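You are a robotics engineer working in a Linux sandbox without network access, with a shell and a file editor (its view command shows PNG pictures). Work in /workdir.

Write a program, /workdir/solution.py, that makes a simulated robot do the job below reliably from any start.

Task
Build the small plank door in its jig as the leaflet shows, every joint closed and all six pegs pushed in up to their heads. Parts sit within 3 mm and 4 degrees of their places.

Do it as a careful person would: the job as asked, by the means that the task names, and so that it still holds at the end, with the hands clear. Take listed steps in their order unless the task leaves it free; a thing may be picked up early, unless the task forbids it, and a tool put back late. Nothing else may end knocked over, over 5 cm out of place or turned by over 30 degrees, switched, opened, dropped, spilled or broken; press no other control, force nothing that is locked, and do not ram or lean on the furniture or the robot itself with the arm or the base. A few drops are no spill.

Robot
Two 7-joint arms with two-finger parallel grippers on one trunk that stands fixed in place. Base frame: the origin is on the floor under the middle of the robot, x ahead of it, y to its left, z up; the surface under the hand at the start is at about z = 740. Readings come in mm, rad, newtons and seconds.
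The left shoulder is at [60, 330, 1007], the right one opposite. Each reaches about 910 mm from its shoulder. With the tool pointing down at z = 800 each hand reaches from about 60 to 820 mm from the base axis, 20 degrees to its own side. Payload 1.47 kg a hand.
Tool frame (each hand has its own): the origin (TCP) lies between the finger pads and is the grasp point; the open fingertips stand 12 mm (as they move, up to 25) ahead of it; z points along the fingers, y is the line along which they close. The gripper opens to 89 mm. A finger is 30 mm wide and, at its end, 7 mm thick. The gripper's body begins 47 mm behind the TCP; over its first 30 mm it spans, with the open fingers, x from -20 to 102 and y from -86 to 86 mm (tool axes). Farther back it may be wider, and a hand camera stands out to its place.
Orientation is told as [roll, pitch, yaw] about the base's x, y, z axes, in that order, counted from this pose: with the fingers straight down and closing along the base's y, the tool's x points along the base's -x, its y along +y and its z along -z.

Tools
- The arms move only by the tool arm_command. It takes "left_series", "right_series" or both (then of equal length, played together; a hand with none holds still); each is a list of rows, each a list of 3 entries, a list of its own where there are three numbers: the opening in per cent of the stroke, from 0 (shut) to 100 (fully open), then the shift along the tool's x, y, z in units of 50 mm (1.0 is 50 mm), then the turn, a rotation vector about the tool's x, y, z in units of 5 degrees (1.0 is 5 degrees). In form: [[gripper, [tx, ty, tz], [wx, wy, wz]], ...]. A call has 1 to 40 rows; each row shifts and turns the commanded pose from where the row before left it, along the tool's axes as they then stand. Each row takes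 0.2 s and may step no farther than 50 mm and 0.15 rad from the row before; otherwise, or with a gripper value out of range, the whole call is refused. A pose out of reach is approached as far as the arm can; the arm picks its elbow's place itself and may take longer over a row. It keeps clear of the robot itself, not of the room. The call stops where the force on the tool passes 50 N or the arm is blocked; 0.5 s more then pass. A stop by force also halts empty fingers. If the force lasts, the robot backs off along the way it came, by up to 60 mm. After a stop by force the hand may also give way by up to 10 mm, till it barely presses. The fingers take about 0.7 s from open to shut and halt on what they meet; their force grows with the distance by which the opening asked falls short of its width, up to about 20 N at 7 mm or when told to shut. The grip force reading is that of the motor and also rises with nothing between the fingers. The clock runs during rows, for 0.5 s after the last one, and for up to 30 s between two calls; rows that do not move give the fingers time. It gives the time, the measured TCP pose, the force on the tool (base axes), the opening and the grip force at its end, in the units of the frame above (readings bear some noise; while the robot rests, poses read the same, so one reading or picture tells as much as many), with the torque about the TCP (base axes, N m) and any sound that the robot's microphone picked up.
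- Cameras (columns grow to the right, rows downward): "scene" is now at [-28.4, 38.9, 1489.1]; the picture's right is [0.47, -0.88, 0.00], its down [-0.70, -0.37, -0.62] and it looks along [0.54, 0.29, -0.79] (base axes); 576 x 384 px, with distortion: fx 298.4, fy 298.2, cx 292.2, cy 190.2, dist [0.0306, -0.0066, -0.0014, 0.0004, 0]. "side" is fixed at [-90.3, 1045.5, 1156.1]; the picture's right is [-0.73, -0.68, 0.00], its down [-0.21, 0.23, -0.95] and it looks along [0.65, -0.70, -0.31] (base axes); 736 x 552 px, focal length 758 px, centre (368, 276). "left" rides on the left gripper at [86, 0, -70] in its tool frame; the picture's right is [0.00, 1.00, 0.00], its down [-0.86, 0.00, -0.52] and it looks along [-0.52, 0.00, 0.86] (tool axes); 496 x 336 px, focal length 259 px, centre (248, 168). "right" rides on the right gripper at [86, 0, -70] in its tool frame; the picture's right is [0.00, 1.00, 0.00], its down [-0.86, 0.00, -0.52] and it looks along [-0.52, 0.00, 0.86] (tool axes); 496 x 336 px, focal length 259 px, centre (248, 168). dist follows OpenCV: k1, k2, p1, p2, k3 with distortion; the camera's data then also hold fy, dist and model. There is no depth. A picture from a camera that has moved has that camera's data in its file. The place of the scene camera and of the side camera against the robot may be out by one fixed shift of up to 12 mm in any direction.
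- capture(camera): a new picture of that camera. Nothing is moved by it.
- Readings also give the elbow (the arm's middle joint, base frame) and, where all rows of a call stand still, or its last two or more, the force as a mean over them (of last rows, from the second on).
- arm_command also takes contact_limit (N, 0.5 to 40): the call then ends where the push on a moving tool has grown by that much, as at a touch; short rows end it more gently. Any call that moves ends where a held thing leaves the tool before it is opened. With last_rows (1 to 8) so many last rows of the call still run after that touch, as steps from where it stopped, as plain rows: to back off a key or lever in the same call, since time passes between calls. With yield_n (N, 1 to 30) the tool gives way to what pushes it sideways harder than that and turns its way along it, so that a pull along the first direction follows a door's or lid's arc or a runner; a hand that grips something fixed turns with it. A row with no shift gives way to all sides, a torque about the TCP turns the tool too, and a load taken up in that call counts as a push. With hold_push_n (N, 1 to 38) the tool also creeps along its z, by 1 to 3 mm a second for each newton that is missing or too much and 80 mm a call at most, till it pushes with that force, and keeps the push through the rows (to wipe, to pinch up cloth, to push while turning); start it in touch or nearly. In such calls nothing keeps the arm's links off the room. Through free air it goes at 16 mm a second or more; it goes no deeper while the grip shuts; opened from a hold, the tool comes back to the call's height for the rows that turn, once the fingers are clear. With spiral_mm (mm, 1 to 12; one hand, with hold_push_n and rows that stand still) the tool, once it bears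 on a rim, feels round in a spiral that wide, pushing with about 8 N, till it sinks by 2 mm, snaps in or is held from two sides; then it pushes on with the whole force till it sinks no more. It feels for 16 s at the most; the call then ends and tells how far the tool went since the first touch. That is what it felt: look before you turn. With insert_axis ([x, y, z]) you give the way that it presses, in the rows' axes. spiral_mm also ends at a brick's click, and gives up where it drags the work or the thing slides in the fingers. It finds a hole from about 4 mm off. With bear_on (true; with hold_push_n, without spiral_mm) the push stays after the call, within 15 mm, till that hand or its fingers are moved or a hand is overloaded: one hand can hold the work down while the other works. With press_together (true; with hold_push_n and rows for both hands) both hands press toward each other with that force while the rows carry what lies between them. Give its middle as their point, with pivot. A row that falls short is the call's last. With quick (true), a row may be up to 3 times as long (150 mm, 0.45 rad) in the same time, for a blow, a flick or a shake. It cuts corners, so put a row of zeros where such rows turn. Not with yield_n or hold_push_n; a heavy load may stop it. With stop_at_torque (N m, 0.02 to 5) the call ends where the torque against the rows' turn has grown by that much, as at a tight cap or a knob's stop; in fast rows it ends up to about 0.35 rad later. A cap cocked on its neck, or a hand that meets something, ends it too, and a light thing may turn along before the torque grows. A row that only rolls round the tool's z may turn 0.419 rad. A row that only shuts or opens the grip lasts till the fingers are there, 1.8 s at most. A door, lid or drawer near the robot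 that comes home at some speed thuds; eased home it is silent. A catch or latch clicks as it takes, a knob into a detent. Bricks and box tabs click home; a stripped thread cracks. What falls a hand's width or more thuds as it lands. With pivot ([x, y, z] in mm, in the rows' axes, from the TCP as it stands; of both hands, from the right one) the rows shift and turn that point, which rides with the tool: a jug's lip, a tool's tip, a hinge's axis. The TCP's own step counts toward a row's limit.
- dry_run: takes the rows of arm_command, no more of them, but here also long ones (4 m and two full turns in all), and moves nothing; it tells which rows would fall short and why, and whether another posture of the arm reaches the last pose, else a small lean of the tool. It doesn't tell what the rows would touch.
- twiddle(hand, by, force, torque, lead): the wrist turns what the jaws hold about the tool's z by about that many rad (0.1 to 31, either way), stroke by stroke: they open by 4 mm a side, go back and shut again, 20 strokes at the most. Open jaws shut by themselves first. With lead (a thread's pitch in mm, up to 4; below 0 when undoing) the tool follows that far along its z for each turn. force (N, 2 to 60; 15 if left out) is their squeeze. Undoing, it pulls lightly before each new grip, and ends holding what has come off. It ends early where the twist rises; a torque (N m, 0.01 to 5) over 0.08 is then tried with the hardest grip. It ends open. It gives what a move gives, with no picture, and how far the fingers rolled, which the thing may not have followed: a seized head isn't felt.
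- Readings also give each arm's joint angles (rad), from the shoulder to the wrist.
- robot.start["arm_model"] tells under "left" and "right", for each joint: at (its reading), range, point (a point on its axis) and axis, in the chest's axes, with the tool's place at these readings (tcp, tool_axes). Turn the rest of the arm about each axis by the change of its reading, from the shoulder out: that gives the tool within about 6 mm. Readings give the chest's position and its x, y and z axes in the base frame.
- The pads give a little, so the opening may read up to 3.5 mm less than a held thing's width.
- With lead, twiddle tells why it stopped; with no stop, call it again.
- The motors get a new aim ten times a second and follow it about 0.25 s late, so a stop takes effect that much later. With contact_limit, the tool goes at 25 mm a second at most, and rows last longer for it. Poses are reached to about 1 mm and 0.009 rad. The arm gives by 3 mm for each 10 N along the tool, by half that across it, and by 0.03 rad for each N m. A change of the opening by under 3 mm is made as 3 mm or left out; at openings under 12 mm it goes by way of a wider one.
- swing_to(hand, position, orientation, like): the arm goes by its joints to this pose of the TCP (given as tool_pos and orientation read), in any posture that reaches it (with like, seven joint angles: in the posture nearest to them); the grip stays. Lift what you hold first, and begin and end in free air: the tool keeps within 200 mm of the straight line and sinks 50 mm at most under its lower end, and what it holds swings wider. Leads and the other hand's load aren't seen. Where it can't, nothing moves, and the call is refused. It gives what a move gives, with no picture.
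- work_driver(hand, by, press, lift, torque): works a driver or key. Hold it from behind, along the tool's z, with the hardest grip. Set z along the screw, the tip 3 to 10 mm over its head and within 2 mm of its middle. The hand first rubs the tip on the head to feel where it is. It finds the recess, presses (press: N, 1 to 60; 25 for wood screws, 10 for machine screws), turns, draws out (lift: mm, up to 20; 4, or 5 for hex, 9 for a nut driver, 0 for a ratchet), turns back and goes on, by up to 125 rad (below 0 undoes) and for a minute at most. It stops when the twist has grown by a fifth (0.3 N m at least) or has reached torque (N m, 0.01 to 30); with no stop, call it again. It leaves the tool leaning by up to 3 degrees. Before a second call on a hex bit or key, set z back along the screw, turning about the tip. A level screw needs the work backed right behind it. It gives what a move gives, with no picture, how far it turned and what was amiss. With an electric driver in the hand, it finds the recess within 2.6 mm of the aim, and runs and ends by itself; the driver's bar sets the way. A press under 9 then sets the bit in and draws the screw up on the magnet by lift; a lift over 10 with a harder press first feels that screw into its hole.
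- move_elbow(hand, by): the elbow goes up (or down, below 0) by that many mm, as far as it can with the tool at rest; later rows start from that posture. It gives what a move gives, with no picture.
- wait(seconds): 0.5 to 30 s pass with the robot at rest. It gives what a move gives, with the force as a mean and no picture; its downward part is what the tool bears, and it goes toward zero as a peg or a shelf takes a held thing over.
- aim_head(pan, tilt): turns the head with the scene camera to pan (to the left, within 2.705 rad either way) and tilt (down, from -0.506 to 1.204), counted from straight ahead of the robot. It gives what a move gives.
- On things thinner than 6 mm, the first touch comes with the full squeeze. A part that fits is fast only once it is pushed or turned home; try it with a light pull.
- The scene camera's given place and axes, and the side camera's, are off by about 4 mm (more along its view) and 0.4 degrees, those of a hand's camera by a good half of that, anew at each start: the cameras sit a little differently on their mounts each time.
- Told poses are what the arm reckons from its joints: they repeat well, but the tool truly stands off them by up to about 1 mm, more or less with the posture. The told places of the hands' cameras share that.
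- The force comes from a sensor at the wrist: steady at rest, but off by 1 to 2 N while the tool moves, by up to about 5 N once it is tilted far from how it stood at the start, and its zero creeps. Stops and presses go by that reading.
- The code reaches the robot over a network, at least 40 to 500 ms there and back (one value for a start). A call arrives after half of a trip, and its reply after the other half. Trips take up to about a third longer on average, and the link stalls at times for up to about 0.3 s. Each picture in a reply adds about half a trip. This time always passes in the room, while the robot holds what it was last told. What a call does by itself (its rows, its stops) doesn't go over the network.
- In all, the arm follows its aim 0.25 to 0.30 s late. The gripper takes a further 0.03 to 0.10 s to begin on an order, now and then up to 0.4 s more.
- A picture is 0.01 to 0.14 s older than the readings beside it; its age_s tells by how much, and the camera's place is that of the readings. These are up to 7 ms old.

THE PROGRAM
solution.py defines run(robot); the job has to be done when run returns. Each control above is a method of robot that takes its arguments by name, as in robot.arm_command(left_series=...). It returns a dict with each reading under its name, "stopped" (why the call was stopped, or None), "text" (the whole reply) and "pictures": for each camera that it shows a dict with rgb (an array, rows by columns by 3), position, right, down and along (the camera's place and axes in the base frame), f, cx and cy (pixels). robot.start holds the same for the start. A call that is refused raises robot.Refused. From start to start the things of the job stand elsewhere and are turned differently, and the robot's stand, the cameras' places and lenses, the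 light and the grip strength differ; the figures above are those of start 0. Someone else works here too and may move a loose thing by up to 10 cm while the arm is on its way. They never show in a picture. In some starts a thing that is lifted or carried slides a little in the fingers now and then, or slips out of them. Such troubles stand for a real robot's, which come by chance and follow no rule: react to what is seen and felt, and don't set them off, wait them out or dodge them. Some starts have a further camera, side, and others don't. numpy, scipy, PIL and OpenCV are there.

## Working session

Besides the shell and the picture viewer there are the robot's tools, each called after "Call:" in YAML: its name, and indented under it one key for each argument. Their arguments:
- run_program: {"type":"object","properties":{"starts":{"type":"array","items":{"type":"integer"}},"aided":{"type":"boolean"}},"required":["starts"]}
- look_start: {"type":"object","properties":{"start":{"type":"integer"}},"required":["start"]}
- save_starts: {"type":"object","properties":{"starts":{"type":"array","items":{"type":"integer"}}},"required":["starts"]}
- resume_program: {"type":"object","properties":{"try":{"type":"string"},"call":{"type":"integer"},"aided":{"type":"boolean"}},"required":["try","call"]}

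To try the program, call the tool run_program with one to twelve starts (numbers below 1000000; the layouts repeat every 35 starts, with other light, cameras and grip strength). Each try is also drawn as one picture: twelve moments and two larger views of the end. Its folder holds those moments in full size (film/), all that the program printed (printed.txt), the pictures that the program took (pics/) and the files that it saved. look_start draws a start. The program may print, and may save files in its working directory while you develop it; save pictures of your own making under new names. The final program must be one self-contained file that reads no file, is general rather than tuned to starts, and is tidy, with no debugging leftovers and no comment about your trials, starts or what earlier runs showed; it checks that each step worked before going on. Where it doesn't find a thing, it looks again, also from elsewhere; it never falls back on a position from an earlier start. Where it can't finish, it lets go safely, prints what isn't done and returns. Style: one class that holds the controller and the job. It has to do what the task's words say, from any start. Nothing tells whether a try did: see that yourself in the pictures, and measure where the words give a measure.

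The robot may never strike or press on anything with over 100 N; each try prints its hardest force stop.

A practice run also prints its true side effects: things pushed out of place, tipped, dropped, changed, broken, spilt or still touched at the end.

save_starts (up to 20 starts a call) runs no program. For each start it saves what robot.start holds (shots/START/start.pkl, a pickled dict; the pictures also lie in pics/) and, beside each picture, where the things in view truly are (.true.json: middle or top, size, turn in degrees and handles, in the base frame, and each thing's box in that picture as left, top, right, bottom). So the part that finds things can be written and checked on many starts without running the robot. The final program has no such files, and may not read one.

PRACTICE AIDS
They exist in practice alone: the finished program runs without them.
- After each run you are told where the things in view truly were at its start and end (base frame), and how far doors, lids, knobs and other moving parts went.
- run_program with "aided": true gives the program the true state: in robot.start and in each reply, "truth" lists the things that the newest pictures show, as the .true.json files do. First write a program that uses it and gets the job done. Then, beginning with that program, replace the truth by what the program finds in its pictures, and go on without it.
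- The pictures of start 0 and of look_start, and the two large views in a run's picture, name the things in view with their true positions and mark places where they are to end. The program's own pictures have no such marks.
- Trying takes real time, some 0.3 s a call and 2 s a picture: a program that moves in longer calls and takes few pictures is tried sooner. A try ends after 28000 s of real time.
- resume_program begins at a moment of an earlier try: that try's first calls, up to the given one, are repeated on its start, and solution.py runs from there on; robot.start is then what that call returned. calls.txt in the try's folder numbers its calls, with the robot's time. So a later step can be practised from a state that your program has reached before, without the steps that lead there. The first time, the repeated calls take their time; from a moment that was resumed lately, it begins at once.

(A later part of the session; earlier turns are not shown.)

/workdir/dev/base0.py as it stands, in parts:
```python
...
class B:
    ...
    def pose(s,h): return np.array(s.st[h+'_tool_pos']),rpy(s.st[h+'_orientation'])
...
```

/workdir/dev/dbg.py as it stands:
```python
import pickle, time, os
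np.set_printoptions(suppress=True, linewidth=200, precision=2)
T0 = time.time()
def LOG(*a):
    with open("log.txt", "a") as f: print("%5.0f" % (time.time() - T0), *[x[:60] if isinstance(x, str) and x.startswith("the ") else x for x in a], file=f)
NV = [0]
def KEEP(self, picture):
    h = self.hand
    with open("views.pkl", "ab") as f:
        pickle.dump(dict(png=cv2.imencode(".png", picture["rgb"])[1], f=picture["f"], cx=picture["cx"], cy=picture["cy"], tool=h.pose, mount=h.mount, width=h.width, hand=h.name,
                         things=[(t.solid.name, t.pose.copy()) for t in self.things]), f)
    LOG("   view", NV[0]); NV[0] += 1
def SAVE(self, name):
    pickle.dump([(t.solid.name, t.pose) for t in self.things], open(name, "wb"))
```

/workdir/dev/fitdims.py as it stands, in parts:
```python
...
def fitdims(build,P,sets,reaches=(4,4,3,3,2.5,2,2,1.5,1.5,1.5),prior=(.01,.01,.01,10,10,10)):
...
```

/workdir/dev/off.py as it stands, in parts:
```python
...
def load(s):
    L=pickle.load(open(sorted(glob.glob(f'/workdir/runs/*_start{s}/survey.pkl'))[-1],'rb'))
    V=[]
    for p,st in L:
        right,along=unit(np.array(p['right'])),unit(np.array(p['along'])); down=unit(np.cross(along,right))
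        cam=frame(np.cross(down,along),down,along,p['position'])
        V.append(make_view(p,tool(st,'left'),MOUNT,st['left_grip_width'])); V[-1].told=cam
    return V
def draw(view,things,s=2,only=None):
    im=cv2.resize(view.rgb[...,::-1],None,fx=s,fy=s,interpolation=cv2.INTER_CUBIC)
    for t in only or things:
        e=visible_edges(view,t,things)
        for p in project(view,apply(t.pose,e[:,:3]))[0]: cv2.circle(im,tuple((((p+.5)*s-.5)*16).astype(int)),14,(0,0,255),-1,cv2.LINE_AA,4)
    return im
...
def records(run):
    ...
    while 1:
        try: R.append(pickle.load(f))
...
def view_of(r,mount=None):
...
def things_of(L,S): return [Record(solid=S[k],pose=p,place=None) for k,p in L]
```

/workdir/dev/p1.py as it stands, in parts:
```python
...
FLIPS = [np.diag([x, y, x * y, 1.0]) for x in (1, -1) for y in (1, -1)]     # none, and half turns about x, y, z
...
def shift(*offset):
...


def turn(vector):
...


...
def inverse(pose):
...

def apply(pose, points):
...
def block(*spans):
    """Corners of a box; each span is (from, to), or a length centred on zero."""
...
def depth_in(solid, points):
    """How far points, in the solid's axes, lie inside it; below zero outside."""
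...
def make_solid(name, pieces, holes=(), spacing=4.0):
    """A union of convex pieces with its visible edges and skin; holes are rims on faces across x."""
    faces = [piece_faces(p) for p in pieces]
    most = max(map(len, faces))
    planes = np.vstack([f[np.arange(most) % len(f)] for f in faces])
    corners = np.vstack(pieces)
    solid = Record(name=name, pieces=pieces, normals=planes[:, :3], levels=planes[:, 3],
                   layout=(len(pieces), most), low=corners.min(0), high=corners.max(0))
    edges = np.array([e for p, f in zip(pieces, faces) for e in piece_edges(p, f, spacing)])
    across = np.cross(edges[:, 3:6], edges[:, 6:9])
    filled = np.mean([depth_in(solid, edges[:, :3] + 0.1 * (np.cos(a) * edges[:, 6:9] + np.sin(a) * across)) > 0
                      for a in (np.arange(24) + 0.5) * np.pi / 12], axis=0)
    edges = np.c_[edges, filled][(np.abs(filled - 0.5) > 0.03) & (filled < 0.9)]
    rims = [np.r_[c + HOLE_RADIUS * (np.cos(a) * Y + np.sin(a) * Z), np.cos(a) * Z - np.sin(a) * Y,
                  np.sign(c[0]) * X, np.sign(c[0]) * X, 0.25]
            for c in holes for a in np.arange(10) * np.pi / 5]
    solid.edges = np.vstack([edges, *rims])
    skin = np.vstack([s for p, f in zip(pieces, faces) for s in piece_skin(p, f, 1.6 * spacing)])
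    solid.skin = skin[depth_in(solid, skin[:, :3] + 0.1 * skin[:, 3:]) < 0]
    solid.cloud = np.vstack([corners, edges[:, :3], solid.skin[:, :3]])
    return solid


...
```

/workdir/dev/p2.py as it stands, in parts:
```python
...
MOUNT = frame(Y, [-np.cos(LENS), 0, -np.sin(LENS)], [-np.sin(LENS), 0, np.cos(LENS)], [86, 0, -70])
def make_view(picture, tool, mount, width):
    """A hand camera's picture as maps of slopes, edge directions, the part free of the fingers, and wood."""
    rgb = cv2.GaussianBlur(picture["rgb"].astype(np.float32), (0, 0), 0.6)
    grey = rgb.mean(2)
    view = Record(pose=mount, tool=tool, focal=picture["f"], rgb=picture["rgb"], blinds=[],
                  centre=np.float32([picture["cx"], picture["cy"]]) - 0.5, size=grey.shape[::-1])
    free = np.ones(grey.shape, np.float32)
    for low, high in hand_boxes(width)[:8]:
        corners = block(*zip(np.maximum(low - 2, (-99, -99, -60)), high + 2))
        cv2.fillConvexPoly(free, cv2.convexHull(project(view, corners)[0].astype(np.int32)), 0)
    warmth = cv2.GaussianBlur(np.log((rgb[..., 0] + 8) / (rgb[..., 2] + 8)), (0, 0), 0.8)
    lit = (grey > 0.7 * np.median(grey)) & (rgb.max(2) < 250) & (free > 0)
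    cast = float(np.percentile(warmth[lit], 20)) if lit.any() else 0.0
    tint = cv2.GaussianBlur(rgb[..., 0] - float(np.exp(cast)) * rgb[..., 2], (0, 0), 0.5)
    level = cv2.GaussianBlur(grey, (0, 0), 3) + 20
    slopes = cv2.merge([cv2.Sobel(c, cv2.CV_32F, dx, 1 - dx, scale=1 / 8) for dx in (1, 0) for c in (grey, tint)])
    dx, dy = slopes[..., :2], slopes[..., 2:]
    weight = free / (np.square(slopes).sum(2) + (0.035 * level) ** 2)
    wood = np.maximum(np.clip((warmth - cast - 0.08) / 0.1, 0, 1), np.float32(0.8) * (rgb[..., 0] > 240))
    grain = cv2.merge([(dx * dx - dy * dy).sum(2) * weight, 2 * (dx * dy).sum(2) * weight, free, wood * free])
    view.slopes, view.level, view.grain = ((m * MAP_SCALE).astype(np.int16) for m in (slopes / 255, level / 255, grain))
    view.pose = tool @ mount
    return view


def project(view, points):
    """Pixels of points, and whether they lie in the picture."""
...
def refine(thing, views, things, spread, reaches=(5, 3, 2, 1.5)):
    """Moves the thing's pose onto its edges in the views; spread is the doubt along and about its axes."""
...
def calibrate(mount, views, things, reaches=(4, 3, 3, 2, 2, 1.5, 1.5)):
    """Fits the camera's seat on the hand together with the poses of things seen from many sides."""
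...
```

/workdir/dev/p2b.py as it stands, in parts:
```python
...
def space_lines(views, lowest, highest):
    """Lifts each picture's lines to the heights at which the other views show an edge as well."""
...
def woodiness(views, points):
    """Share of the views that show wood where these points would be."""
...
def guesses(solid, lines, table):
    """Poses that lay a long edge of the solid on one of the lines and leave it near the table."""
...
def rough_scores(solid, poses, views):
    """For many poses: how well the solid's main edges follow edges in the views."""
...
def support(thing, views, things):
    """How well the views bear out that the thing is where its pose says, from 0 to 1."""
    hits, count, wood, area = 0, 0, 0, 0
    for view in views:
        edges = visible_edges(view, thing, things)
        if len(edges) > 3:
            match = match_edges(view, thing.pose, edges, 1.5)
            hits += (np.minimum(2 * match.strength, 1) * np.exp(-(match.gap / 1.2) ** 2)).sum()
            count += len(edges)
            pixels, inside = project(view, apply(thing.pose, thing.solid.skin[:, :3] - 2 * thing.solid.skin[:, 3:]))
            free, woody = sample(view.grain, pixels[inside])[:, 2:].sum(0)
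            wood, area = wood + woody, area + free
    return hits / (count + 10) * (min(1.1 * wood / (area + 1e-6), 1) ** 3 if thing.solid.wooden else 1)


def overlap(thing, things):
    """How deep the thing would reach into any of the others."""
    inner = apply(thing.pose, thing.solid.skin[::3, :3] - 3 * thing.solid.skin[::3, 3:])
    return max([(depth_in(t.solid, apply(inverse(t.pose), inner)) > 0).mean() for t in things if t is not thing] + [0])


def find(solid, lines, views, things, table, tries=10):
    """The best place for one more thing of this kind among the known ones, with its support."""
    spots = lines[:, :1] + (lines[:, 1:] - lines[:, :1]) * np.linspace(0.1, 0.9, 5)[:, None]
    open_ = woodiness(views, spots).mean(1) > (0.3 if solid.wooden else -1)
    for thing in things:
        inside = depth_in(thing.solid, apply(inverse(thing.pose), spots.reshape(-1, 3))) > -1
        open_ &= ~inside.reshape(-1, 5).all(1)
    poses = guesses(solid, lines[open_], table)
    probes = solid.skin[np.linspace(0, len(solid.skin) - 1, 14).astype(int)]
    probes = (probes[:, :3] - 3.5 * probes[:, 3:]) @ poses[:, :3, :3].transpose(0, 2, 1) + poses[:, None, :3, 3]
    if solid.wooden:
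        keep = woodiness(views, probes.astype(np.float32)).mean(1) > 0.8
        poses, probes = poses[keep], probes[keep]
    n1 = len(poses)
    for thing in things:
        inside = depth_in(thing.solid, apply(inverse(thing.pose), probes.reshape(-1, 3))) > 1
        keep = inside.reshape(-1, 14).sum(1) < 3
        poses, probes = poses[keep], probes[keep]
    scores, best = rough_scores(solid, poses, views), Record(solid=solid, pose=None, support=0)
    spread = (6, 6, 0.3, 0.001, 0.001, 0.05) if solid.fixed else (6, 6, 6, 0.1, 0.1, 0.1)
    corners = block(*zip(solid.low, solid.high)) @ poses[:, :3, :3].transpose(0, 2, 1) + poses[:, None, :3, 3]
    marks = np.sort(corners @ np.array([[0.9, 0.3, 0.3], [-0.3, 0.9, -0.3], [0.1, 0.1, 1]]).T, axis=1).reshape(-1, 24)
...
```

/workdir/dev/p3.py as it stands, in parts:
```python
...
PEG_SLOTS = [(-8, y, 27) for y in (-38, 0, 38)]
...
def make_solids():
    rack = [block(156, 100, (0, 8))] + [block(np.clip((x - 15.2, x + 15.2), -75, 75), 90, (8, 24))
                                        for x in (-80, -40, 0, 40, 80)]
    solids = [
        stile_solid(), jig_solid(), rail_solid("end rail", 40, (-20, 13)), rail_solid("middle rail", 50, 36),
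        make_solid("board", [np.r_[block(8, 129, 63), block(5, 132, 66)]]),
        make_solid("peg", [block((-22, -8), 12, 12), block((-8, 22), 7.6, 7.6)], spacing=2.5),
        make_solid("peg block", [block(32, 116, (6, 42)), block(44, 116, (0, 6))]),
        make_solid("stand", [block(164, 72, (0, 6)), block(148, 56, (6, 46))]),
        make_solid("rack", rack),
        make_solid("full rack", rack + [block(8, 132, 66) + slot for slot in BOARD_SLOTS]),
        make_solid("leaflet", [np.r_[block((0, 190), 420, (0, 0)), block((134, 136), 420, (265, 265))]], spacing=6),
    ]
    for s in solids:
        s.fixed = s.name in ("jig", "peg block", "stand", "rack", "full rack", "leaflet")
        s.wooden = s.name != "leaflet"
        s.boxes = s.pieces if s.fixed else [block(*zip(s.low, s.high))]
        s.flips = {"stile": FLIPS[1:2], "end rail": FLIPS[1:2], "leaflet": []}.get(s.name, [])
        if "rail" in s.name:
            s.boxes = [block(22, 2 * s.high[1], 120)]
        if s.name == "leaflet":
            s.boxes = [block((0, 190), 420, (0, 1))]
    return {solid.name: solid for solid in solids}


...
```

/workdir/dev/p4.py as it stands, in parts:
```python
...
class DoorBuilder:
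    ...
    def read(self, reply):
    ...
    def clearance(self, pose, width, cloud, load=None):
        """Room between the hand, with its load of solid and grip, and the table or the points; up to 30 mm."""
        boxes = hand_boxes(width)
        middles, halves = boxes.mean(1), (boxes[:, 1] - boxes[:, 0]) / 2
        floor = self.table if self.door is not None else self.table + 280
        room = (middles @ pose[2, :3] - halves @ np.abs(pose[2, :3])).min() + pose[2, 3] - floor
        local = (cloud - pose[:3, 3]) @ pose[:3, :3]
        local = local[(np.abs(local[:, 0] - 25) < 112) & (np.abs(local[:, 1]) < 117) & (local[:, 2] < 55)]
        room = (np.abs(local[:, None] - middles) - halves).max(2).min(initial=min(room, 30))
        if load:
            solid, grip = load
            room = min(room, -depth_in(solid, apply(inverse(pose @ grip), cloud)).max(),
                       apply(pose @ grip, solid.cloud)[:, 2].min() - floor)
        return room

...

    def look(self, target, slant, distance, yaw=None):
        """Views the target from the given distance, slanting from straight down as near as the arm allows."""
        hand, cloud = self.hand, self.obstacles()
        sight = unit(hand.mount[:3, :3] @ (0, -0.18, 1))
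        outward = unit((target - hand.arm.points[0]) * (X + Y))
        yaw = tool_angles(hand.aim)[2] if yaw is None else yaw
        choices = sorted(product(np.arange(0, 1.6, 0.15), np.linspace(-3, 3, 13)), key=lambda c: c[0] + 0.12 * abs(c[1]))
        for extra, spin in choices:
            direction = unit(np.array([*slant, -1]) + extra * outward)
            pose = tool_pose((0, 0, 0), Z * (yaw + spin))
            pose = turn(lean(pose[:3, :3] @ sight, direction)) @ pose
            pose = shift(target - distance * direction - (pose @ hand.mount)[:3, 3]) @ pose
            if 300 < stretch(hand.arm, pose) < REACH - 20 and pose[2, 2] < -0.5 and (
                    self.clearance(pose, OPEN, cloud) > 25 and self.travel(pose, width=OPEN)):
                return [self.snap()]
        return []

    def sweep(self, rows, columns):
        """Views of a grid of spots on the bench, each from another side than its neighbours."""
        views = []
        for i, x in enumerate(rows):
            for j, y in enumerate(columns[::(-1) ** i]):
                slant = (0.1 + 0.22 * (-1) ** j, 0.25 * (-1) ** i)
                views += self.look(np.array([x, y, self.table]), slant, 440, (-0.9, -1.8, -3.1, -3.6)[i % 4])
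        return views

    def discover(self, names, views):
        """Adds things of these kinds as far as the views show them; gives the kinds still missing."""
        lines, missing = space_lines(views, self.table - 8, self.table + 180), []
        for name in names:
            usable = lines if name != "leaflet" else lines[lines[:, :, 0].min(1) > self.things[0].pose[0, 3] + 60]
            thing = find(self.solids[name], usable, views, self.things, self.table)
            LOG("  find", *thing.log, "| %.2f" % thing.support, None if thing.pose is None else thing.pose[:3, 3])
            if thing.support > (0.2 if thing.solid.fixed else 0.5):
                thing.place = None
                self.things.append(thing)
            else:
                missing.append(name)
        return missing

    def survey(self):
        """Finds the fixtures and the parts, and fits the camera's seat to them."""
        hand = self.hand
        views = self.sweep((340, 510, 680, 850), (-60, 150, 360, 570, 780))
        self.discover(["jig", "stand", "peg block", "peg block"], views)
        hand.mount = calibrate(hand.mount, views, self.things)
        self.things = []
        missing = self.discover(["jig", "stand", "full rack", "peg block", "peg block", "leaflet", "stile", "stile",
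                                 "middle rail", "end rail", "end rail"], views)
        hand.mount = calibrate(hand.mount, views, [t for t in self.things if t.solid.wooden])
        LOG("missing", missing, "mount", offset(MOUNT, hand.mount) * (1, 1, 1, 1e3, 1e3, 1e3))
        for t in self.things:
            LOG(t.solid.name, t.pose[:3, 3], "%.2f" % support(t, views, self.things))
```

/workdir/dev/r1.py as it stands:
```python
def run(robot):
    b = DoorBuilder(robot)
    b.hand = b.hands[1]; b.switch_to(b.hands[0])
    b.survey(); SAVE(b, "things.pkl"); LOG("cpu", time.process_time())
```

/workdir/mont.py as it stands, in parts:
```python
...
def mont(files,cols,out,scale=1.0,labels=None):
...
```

View /workdir/view/a.png

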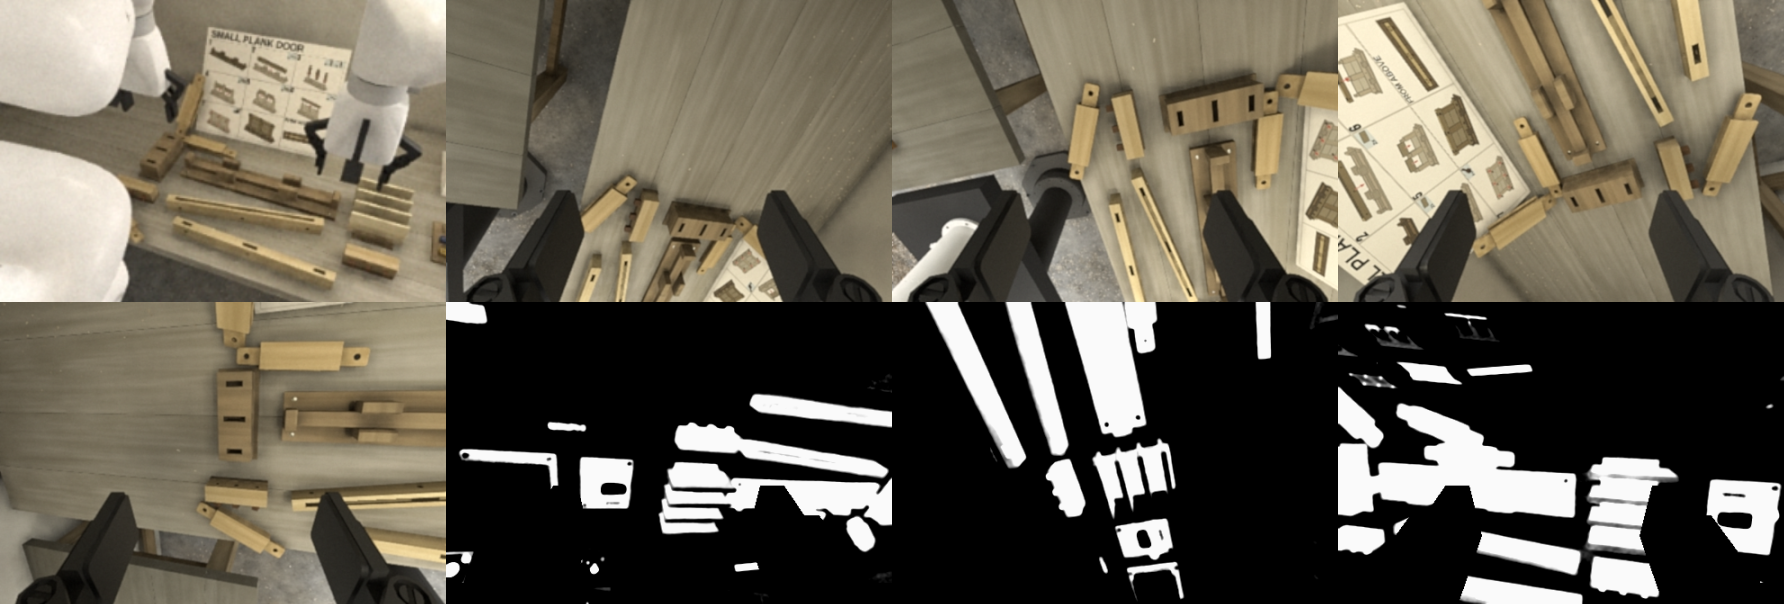

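```bash
cd /workdir/dev && python3 - <<'E'
def sub(f,*pairs):
    s=open(f).read()
    for a,b in zip(pairs[::2],pairs[1::2]):
        assert a in s,(f,a); s=s.replace(a,b)
    open(f,'w').write(s)
import inspect; open('ed.py','w').write('''def sub(f,*pairs):
    s=open(f).read()
    for a,b in zip(pairs[::2],pairs[1::2]):
        assert s.count(a)==1,(f,s.count(a),a); s=s.replace(a,b)
    open(f,'w').write(s)
def cut(f,a,b,new):
    s=open(f).read(); i=s.index(a); j=s.index(b,i+1) if b else len(s)
    open(f,'w').write(s[:i]+new+s[j:])
''')
sub('p2.py',"np.clip((warmth - cast - 0.08) / 0.1, 0, 1)","np.clip((warmth - cast - 0.08) / 0.1 + 3 * np.maximum(grey / level - 1, 0), 0, 1)")
sub('p3.py','s.wooden = s.name != "leaflet"','s.wooden = {"leaflet": 0, "full rack": 0.7, "board": 0.5}.get(s.name, 1)')
sub('p2b.py',"(min(1.1 * wood / (area + 1e-6), 1) ** 3 if thing.solid.wooden else 1)","min(1.1 * (wood + 1) / (area * thing.solid.wooden + 1), 1) ** 3",
"> (0.3 if solid.wooden else -1)",">= 0.3 * solid.wooden",
"""    if solid.wooden:
        keep = woodiness(views, probes.astype(np.float32)).mean(1) > 0.8
        poses, probes = poses[keep], probes[keep]
""","""    keep = woodiness(views, probes.astype(np.float32)).mean(1) >= 0.8 * solid.wooden
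    poses, probes = poses[keep], probes[keep]
""")
sub('p4.py',"def look(self, target, slant, distance, yaw=None)","def look(self, target, slant, height, yaw=None)","from the given distance","from the given height",
"target - distance * direction -","target + height * direction / direction[2] -","np.arange(0, 1.6, 0.15)","np.arange(0, 1.3, 0.1)",
"slant, 440,","slant, 410,","self.table + 280","self.table + 265","(340, 510, 680, 850), (-60, 150, 360, 570, 780)","(370, 530, 690, 850), (-60, 150, 360, 570, 780)","slant = (0.1 + 0.22 * (-1) ** j, 0.25 * (-1) ** i)","slant = (0.1 * i + 0.22 * (-1) ** j, 0.25 * (-1) ** i)")
E
cat > build.sh <<'E'
cd /workdir/dev; cat p1.py p3.py p3b.py p2.py p2b.py dbg.py p4.py ${1:-r2.py} > ../solution.py; python3 -c "import sys; sys.path.insert(0,'..'); import solution"
E
sh build.sh r1.py
```

```text
(no output)
```

Call:
run_program:
  starts: [0,3,4,8,19,21,23,25,28,34]

```text
start 0: the program ran to its end; ended at 137 s after 57 calls; force stops 0; side effects: none; picture: runs/010_start0/film.png
truly, at the start (base frame, mm): 
truly, at the end (base frame, mm):

start 3: the program ran to its end; ended at 139 s after 57 calls; force stops 0; side effects: none; picture: runs/010_start3/film.png
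truly, at the start (base frame, mm): 
truly, at the end (base frame, mm):

start 4: the program ran to its end; ended at 136 s after 57 calls; force stops 0; side effects: none; picture: runs/010_start4/film.png
truly, at the start (base frame, mm): 
truly, at the end (base frame, mm):

start 8: the program ran to its end; ended at 127 s after 55 calls; force stops 0; side effects: none; picture: runs/010_start8/film.png
truly, at the start (base frame, mm): 
truly, at the end (base frame, mm):

start 19: the program ran to its end; ended at 130 s after 57 calls; force stops 0; side effects: none; picture: runs/010_start19/film.png
truly, at the start (base frame, mm): 
truly, at the end (base frame, mm):

start 21: the program ran to its end; ended at 138 s after 55 calls; force stops 0; side effects: none; picture: runs/010_start21/film.png
truly, at the start (base frame, mm): 
truly, at the end (base frame, mm):

start 23: the program ran to its end; ended at 127 s after 57 calls; force stops 0; side effects: none; picture: runs/010_start23/film.png
truly, at the start (base frame, mm): 
truly, at the end (base frame, mm):

start 25: the program ran to its end; ended at 126 s after 57 calls; force stops 0; side effects: none; picture: runs/010_start25/film.png
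truly, at the start (base frame, mm): 
truly, at the end (base frame, mm):

start 28: the program crashed; ended at 122 s after 53 calls; force stops 0; side effects: none; picture: runs/010_start28/film.png
truly, at the start (base frame, mm): 
truly, at the end (base frame, mm): 
Traceback (most recent call last):
  File "solution.py", line 870, in run
    b.survey(); SAVE(b, "things.pkl"); LOG("cpu", time.process_time())
    ~~~~~~~~^^
  File "solution.py", line 855, in survey
    views = self.sweep((370, 530, 690, 850), (-60, 150, 360, 570, 780))
  File "solution.py", line 835, in sweep
    views += self.look(np.array([x, y, self.table]), slant, 410, (-0.9, -1.8, -3.1, -3.6)[i % 4])
             ~~~~~~~~~^^^^^^^^^^^^^^^^^^^^^^^^^^^^^^^^^^^^^^^^^^^^^^^^^^^^^^^^^^^^^^^^^^^^^^^^^^^
  File "solution.py", line 825, in look
    self.clearance(pose, OPEN, cloud) > 25 and self.travel(pose, width=OPEN)):
                                               ~~~~~~~~~~~^^^^^^^^^^^^^^^^^^
  File "solution.py", line 773, in travel
    self.swing(self.hub(goal), angles)
    ~~~~~~~~~~^^^^^^^^^^^^^^^^^^^^^^^^
  File "solution.py", line 787, in swing
    reply = self.robot.swing_to(hand=hand.name, position=list(pose[:3, 3]), like=list(angles),
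Refused: it found no way there; nothing moved

start 34: the program ran to its end; ended at 144 s after 55 calls; force stops 0; side effects: none; picture: runs/010_start34/film.png
truly, at the start (base frame, mm): 
truly, at the end (base frame, mm):
```

```bash
cd /workdir && for d in runs/010_*; do echo $d $(grep -c "view [0-9]" $d/log.txt) $(sed -n '/missing/,$p' $d/log.txt | cut -c7- | sed 's/\.[0-9][0-9]\? *\([] ]\)/\1/g; s/  */ /g' | tr '\n' ';'); done
```

```text
runs/010_start0 20 missing [] mount [ 1 -0 -3 3 -0 -1];jig [521 340 739] 0.71;stand [522 640 739] 0.74;full rack [521 19 739] 0.66;peg block [376 20 739] 0.60;peg block [376 640 739] 0.58;leaflet [722 382 740] 0.49;stile [296 298 759] 0.75;stile [409 306 759] 0.74;middle rail [676 634 750] 0.65;end rail [590 338 751] 0.73;end rail [649 401 750] 0.71;cpu 43.831238013;
runs/010_start19 20 missing [] mount [-0 1 -0 1 -1 -1];jig [671 239 739] 0.72;stand [672 539 739] 0.70;full rack [671 -80 739] 0.66;peg block [526 -80 739] 0.59;peg block [526 539 739] 0.58;leaflet [ 819 -440 740] 0.54;stile [552 239 760] 0.76;stile [454 185 759] 0.72;middle rail [852 531 815] 0.69;end rail [767 441 750] 0.74;end rail [437 536 750] 0.74;cpu 41.975166457;
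runs/010_start21 20 missing [] mount [ 0 -0 -6 2 0 3];jig [621 239 739] 0.75;stand [621 539 740] 0.78;full rack [621 -80 739] 0.71;peg block [476 -80 739] 0.63;peg block [476 539 740] 0.61;leaflet [825 378 740] 0.58;stile [471 278 760] 0.78;stile [394 322 760] 0.78;middle rail [722 273 751] 0.67;end rail [532 343 751] 0.74;end rail [753 580 751] 0.73;cpu 45.232550438;
runs/010_start23 20 missing [] mount [ 0 0 5 3 -2 -0];jig [671 289 739] 0.72;stand [671 589 739] 0.75;full rack [671 -30 739] 0.69;peg block [526 -30 739] 0.61;peg block [527 589 739] 0.58;leaflet [806 517 740] 0.61;stile [746 301 760] 0.80;stile [471 301 760] 0.78;middle rail [763 806 750] 0.69;end rail [656 536 753] 0.74;end rail [594 277 761] 0.72;cpu 46.213762933;
runs/010_start25 20 missing [] mount [-1 -1 -4 -2 -0 -3];jig [522 240 739] 0.73;stand [522 540 739] 0.75;full rack [522 -79 740. ] 0.70;peg block [377 -79 740] 0.63;peg block [377 540 740] 0.59;leaflet [727 224 740] 0.50;stile [349 201 760] 0.77;stile [411 227 760] 0.76;middle rail [440 400 757] 0.68;end rail [603 338 750] 0.73;end rail [571. 669 750] 0.74;cpu 41.141729127;
runs/010_start28 19
runs/010_start3 20 missing [] mount [-2 0 -0 6 5 0];jig [721 240 739] 0.78;stand [721 540 739] 0.78;full rack [722 -79 739] 0.71;peg block [576 540 739] 0.63;peg block [576 -79 739] 0.62;leaflet [918 338 740] 0.60;stile [515 203 760] 0.81;stile [642 301 760] 0.81;middle rail [473 627 750] 0.75;end rail [666 687 750] 0.73;end rail [825 412 753] 0.70;cpu 46.292092487;
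runs/010_start34 20 missing [] mount [-1 1 -3 -1 1 0];jig [622 340 739] 0.77;stand [621 640 739] 0.79;full rack [622 20 739] 0.71;peg block [478 20 739] 0.64;peg block [476 640 739] 0.64;leaflet [774 531 740] 0.59;stile [471 347 759] 0.80;stile [406 394 759] 0.80;middle rail [533 442 750] 0.74;end rail [538 808 750] 0.73;end rail [732 641 753] 0.78;cpu 44.198490843;
runs/010_start4 20 missing ['end rail'] mount [ 1 -0 3. 2 -1 -3];jig [672 339 740] 0.75;stand [672 639 740] 0.76;full rack [671 19 739] 0.70;peg block [526 19 740] 0.63;peg block [526 639 740] 0.62;leaflet [875 422 740] 0.60;stile [552 317 760] 0.79;stile [451 358 760] 0.78;middle rail [808 443 776] 0.67;end rail [609 802 751] 0.74;cpu 42.279162108;
runs/010_start8 20 missing [] mount [ 2 0 3 0 -0 -0];jig [521 239 740] 0.71;stand [522 539 739] 0.74;full rack [521 -81 739] 0.67;peg block [375 -80 740] 0.65;peg block [377 539 740] 0.59;leaflet [712 277 740] 0.47;stile [273 205 760] 0.76;stile [384 266 760] 0.75;middle rail [620 118 754] 0.68;end rail [378 648 750] 0.74;end rail [670 237 751] 0.74;cpu 39.729940982;
```

```bash
cd /workdir/dev && grep "find.*rail" ../runs/010_start4/log.txt; cat > t7.py <<'E'
from fitdims import *
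S=make_solids(); A=[];L=[];PG=[]
for s in (3,21,34,4):
    V=[view_of(r) for r in records(f'010_start{s}')]; T=things_of(pickle.load(open(f'../runs/010_start{s}/things.pkl','rb')),S)
    calibrate(MOUNT,V,[t for t in T if t.solid.wooden])
    for t in list(T):
        if t.solid.fixed and t.pose[0,0]<0: t.pose=t.pose@FLIPS[3]
        if t.solid.name=='peg block':
            A.append((t,V,T)); t.pose=shift(T[0].pose[0,3]-144,*t.pose[1:3,3]); T+=[Record(solid=S['peg'],pose=t.pose@shift(p)) for p in PEG_SLOTS]
        if t.solid.name=='leaflet': L.append((t,V,T))
fitdims(lambda P:make_solid('',[block(P['w'],P['l'],(P['b'],P['h'])),block((-P['f'],P['r']),P['bl'],(0,P['b']))]),dict(w=32,l=116,h=42,b=6,f=26,r=26,bl=116.3),A,prior=(.01,.01,100,1e7,1e7,10))
for t,_,T in A: print(t.pose[:3,3]-T[0].pose[:3,3])
fitdims(lambda P:make_solid('',[np.r_[block((0,P['d']),P['w'],(0,0)),block((P['t'],P['t']+2),P['w'],(P['h'],P['h']))]]),dict(d=190,w=420,t=134,h=265),L,(8,8,6,6,4,4,3,3,2,2),prior=(.01,.01,100,1e7,1e7,10))
def crop(v,t,T):
    im=draw(v,T,5); p=(project(v,t.pose[:3,3]+20*Z)[0]*5).astype(int); return cv2.getRectSubPix(im,(744,504),(int(p[0]),int(p[1])))
a=[x for x in A[2:4] if x[0].pose[1,3]>300][0]
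mont([crop(a[1][i],a[0],a[2]) for i in (2,3,6)]+[draw(L[1][1][i],L[1][2],1.5) for i in (12,16,17)],3,'/workdir/view/a.png',.8)
E
python3 t7.py
```

```text
  216   find middle rail 743 5097 3419 0.51>0.67 0.51>0.67 0.46>0.67 0.45>0.55 0.44>0.54 0.44>0.00 0.43>0.61 0.43>0.00 0.43>0.00 0.42>0.00 | 0.67 [808.8  443.12 776.68]
  229   find end rail 720 6066 3293 0.58>0.74 0.50>0.00 0.46>0.00 0.45>0.70 0.45>0.00 0.45>0.00 0.44>0.43 0.43>0.00 0.43>0.74 0.41>0.00 f0.64 | 0.74 [609.27 802.69 751.27]
  243   find end rail 708 5979 3139 0.50>0.00 0.46>0.00 0.45>0.00 0.45>0.00 0.43>0.00 0.41>0.00 0.40>0.00 0.40>0.00 0.40>0.00 0.39>0.00 | 0.00 None
0.195 {'w': 32.5, 'l': 116.2, 'h': 42.0, 'b': 1.1, 'f': 24.9, 'r': 26.3, 'bl': 114.3}
[-144.32  300.03   -0.04]
[-143.84 -320.08   -0.2 ]
[-144.06 -319.81   -0.13]
[-143.87  300.32    0.5 ]
[-143.87 -320.25    0.13]
[-144.42  300.09    0.18]
[-144.22 -320.37   -0.13]
[-144.01  300.02   -0.12]
0.329 {'d': 186.9, 'w': 420.5, 't': 143.1, 'h': 258.7}
```

View /workdir/view/a.png

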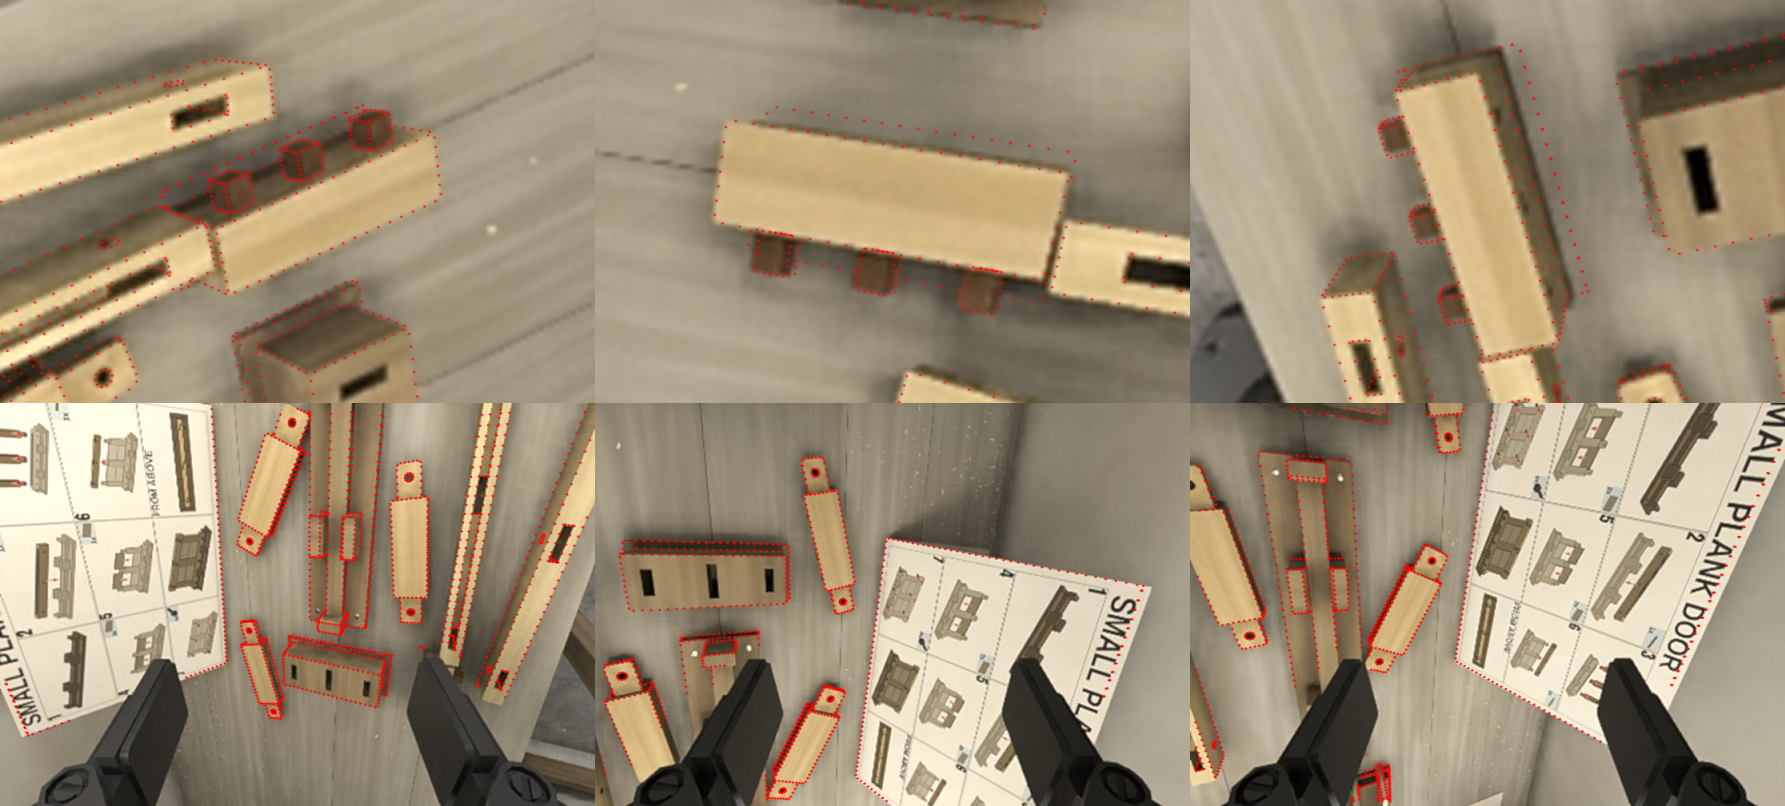

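```bash
cd /workdir/dev && python3 - <<'E'
from ed import *
sub('p3.py',"block(44, 116, (0, 6))","block(40, 116, (0, 6))","block((134, 136), 420, (265, 265))","block((148, 150), 420, (258, 258))")
cut('p2b.py','def find(',None,'''def spread_of(solid):
    return np.array((6, 6, 0.3, 0.001, 0.001, 0.05) if solid.fixed else (6, 6, 6, 0.1, 0.1, 0.1))


def best_fit(solid, poses, views, things, spread, reaches=(4, 2.5, 1.5)):
    """Refines each of the poses; gives the support and pose of the best."""
    fits = [refine(Record(solid=solid, pose=pose), views, things, spread, reaches) for pose in poses]
    rated = [(support(fit, views, things) * (overlap(fit, things) < 0.04), fit.pose) for fit in fits]
    return max(rated, key=lambda r: r[0], default=(0, None))


def find(solid, lines, views, things, table):
    """The support and pose of the best place for one more thing of this kind among the known ones."""
    spots = lines[:, :1] + (lines[:, 1:] - lines[:, :1]) * np.linspace(0.1, 0.9, 5)[:, None]
    fresh = (woodiness(views, spots).mean(1) >= 0.3 * solid.wooden) & (depth_among(things, spots).min(1) < -1)
    poses = guesses(solid, lines[fresh], table)
    for count, least in ((8, 0.7), (48, 0.85)):
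        probes = solid.inner[np.linspace(0, len(solid.inner) - 1, count).astype(int)]
        probes = probes @ poses[:, :3, :3].transpose(0, 2, 1) + poses[:, None, :3, 3]
        keep = woodiness(views, probes.astype(np.float32)).mean(1) >= least * solid.wooden
        poses = poses[keep][(depth_among(things, probes[keep]) > 0).sum(1) < 3]
    scores, starts = rough_scores(solid, poses, views), []
    corners = block(*zip(solid.low, solid.high)) @ poses[:, :3, :3].transpose(0, 2, 1) + poses[:, None, :3, 3]
    marks = np.sort(corners @ turn((0.3, 0.3, 0.3))[:3, :3], axis=1).reshape(-1, 24)
    while len(starts) < 12 and (scores > 0).any():
        starts.append(poses[scores.argmax()])
        scores[np.abs(marks - marks[scores.argmax()]).max(1) < 8] = 0
    score, pose = best_fit(solid, starts, views, things, spread_of(solid))
    return best_fit(solid, [pose @ f for f in solid.doubts], views, things, spread_of(solid)) if score else (0, None)


''')
cut('p2b.py','def overlap(','def spread_of','''def depth_among(things, points):
    """How far points lie inside any of the things; below zero outside."""
    depths = [depth_in(t.solid, apply(inverse(t.pose), points.reshape(-1, 3))) for t in things]
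    return np.max([np.full(points.size // 3, -1e3), *depths], axis=0).reshape(points.shape[:-1])


def overlap(thing, things):
    """The share of the thing that would reach into the others."""
    return (depth_among([t for t in things if t is not thing], apply(thing.pose, thing.solid.inner)) > 0).mean()


''')
sub('p2b.py',"thing.solid.skin[:, :3] - 2 * thing.solid.skin[:, 3:]","thing.solid.inner")
sub('p1.py',"    solid.cloud =","    solid.inner = (solid.skin[:, :3] - 3 * solid.skin[:, 3:])[::3]\n    solid.cloud =")
sub('p3.py','''s.flips = {"stile": FLIPS[1:2], "end rail": FLIPS[1:2], "leaflet": []}.get(s.name, [])''','''s.doubts = {"stile": FLIPS[:2], "end rail": FLIPS[:2], "peg": FLIPS[::2]}.get(s.name, FLIPS[:1])''')
cut('p4.py','            usable = lines if','            else:\n                missing','''            usable = lines if name != "leaflet" else lines[(lines - self.things[0].pose[:3, 3] > (60, -300, -99)).all((1, 2))]
            score, pose = find(self.solids[name], usable, views, self.things, self.table)
            LOG("  find", name, "%.2f" % score, None if pose is None else pose[:3, 3])
            if score > (0.25 if self.solids[name].fixed else 0.5):
                self.things.append(Record(solid=self.solids[name], pose=pose, place=None))
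''')
E
cat > t4.py <<'E'
from off import *
S=make_solids()
def detect(V):
    T=[]; M=MOUNT; t0=time.time()
    for ks in (('jig','stand','peg block','peg block'),('jig','stand','full rack','peg block','peg block','leaflet','stile','stile','middle rail','end rail','end rail')):
        L=space_lines(V,732,920); T=[]
        for k in ks:
            sc,p=find(S[k],L if k!='leaflet' else L[(L-T[0].pose[:3,3]>(60,-300,-99)).all((1,2))],V,T,740)
            if p is not None: T.append(Record(solid=S[k],pose=p))
        M=calibrate(M,V,[t for t in T if t.solid.wooden])
    print('  ',' | '.join('%s %.2f %d %d %.1f'%(t.solid.name[:5],support(t,V,T),*t.pose[:3,3]+[.5,.5,0]) for t in T),'%.0fs'%(time.time()-t0))
    return T
if __name__=='__main__':
    for s in sys.argv[1:]: print(s); detect([view_of(r) for r in records(s)[:20]])
E
python3 t4.py 010_start4 010_start19 & python3 t4.py 010_start0 010_start28 > /tmp/a.txt; wait; cat /tmp/a.txt
```

```text
010_start4
   jig 0.75 672 340 740.1 | stand 0.76 672 640 740.1 | full  0.70 672 19 739.6 | peg b 0.63 528 640 740.4 | peg b 0.62 528 19 740.2 | leafl 0.57 875 422 740.3 | stile 0.79 552 317 760.4 | stile 0.78 451 359 760.2 | middl 0.67 809 443 776.5 | end r 0.74 609 803 751.1 | end r 0.70 787 386 751.2 37s
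010_start19
   jig 0.72 672 240 739.6 | stand 0.70 672 540 739.5 | full  0.66 672 -79 739.4 | peg b 0.62 528 -79 739.7 | peg b 0.61 528 540 739.7 | leafl 0.55 842 303 740.5 | stile 0.76 553 240 760.1 | stile 0.73 455 186 759.7 | middl 0.69 852 532 815.8 | end r 0.74 767 442 750.7 | end r 0.73 438 536 750.8 39s
010_start0
   jig 0.71 522 340 739.7 | stand 0.74 522 640 739.6 | full  0.66 522 20 739.4 | peg b 0.64 378 20 740.3 | peg b 0.60 378 640 740.0 | leafl 0.55 721 382 740.6 | stile 0.75 297 299 759.6 | stile 0.74 409 307 759.9 | middl 0.65 676 634 750.9 | end r 0.73 591 339 751.1 | end r 0.71 650 402 751.0 39s
010_start28
   jig 0.76 572 339 739.7 | stand 0.76 572 639 739.8 | full  0.68 571 20 739.8 | peg b 0.67 427 20 740.6 | peg b 0.66 428 640 740.0 | leafl 0.61 774 451 740.5 | stile 0.81 351 275 760.3 | stile 0.80 450 313 760.2 | middl 0.70 670 546 753.4 | end r 0.71 362 628 751.0 | end r 0.72 602 789 751.0 39s
```

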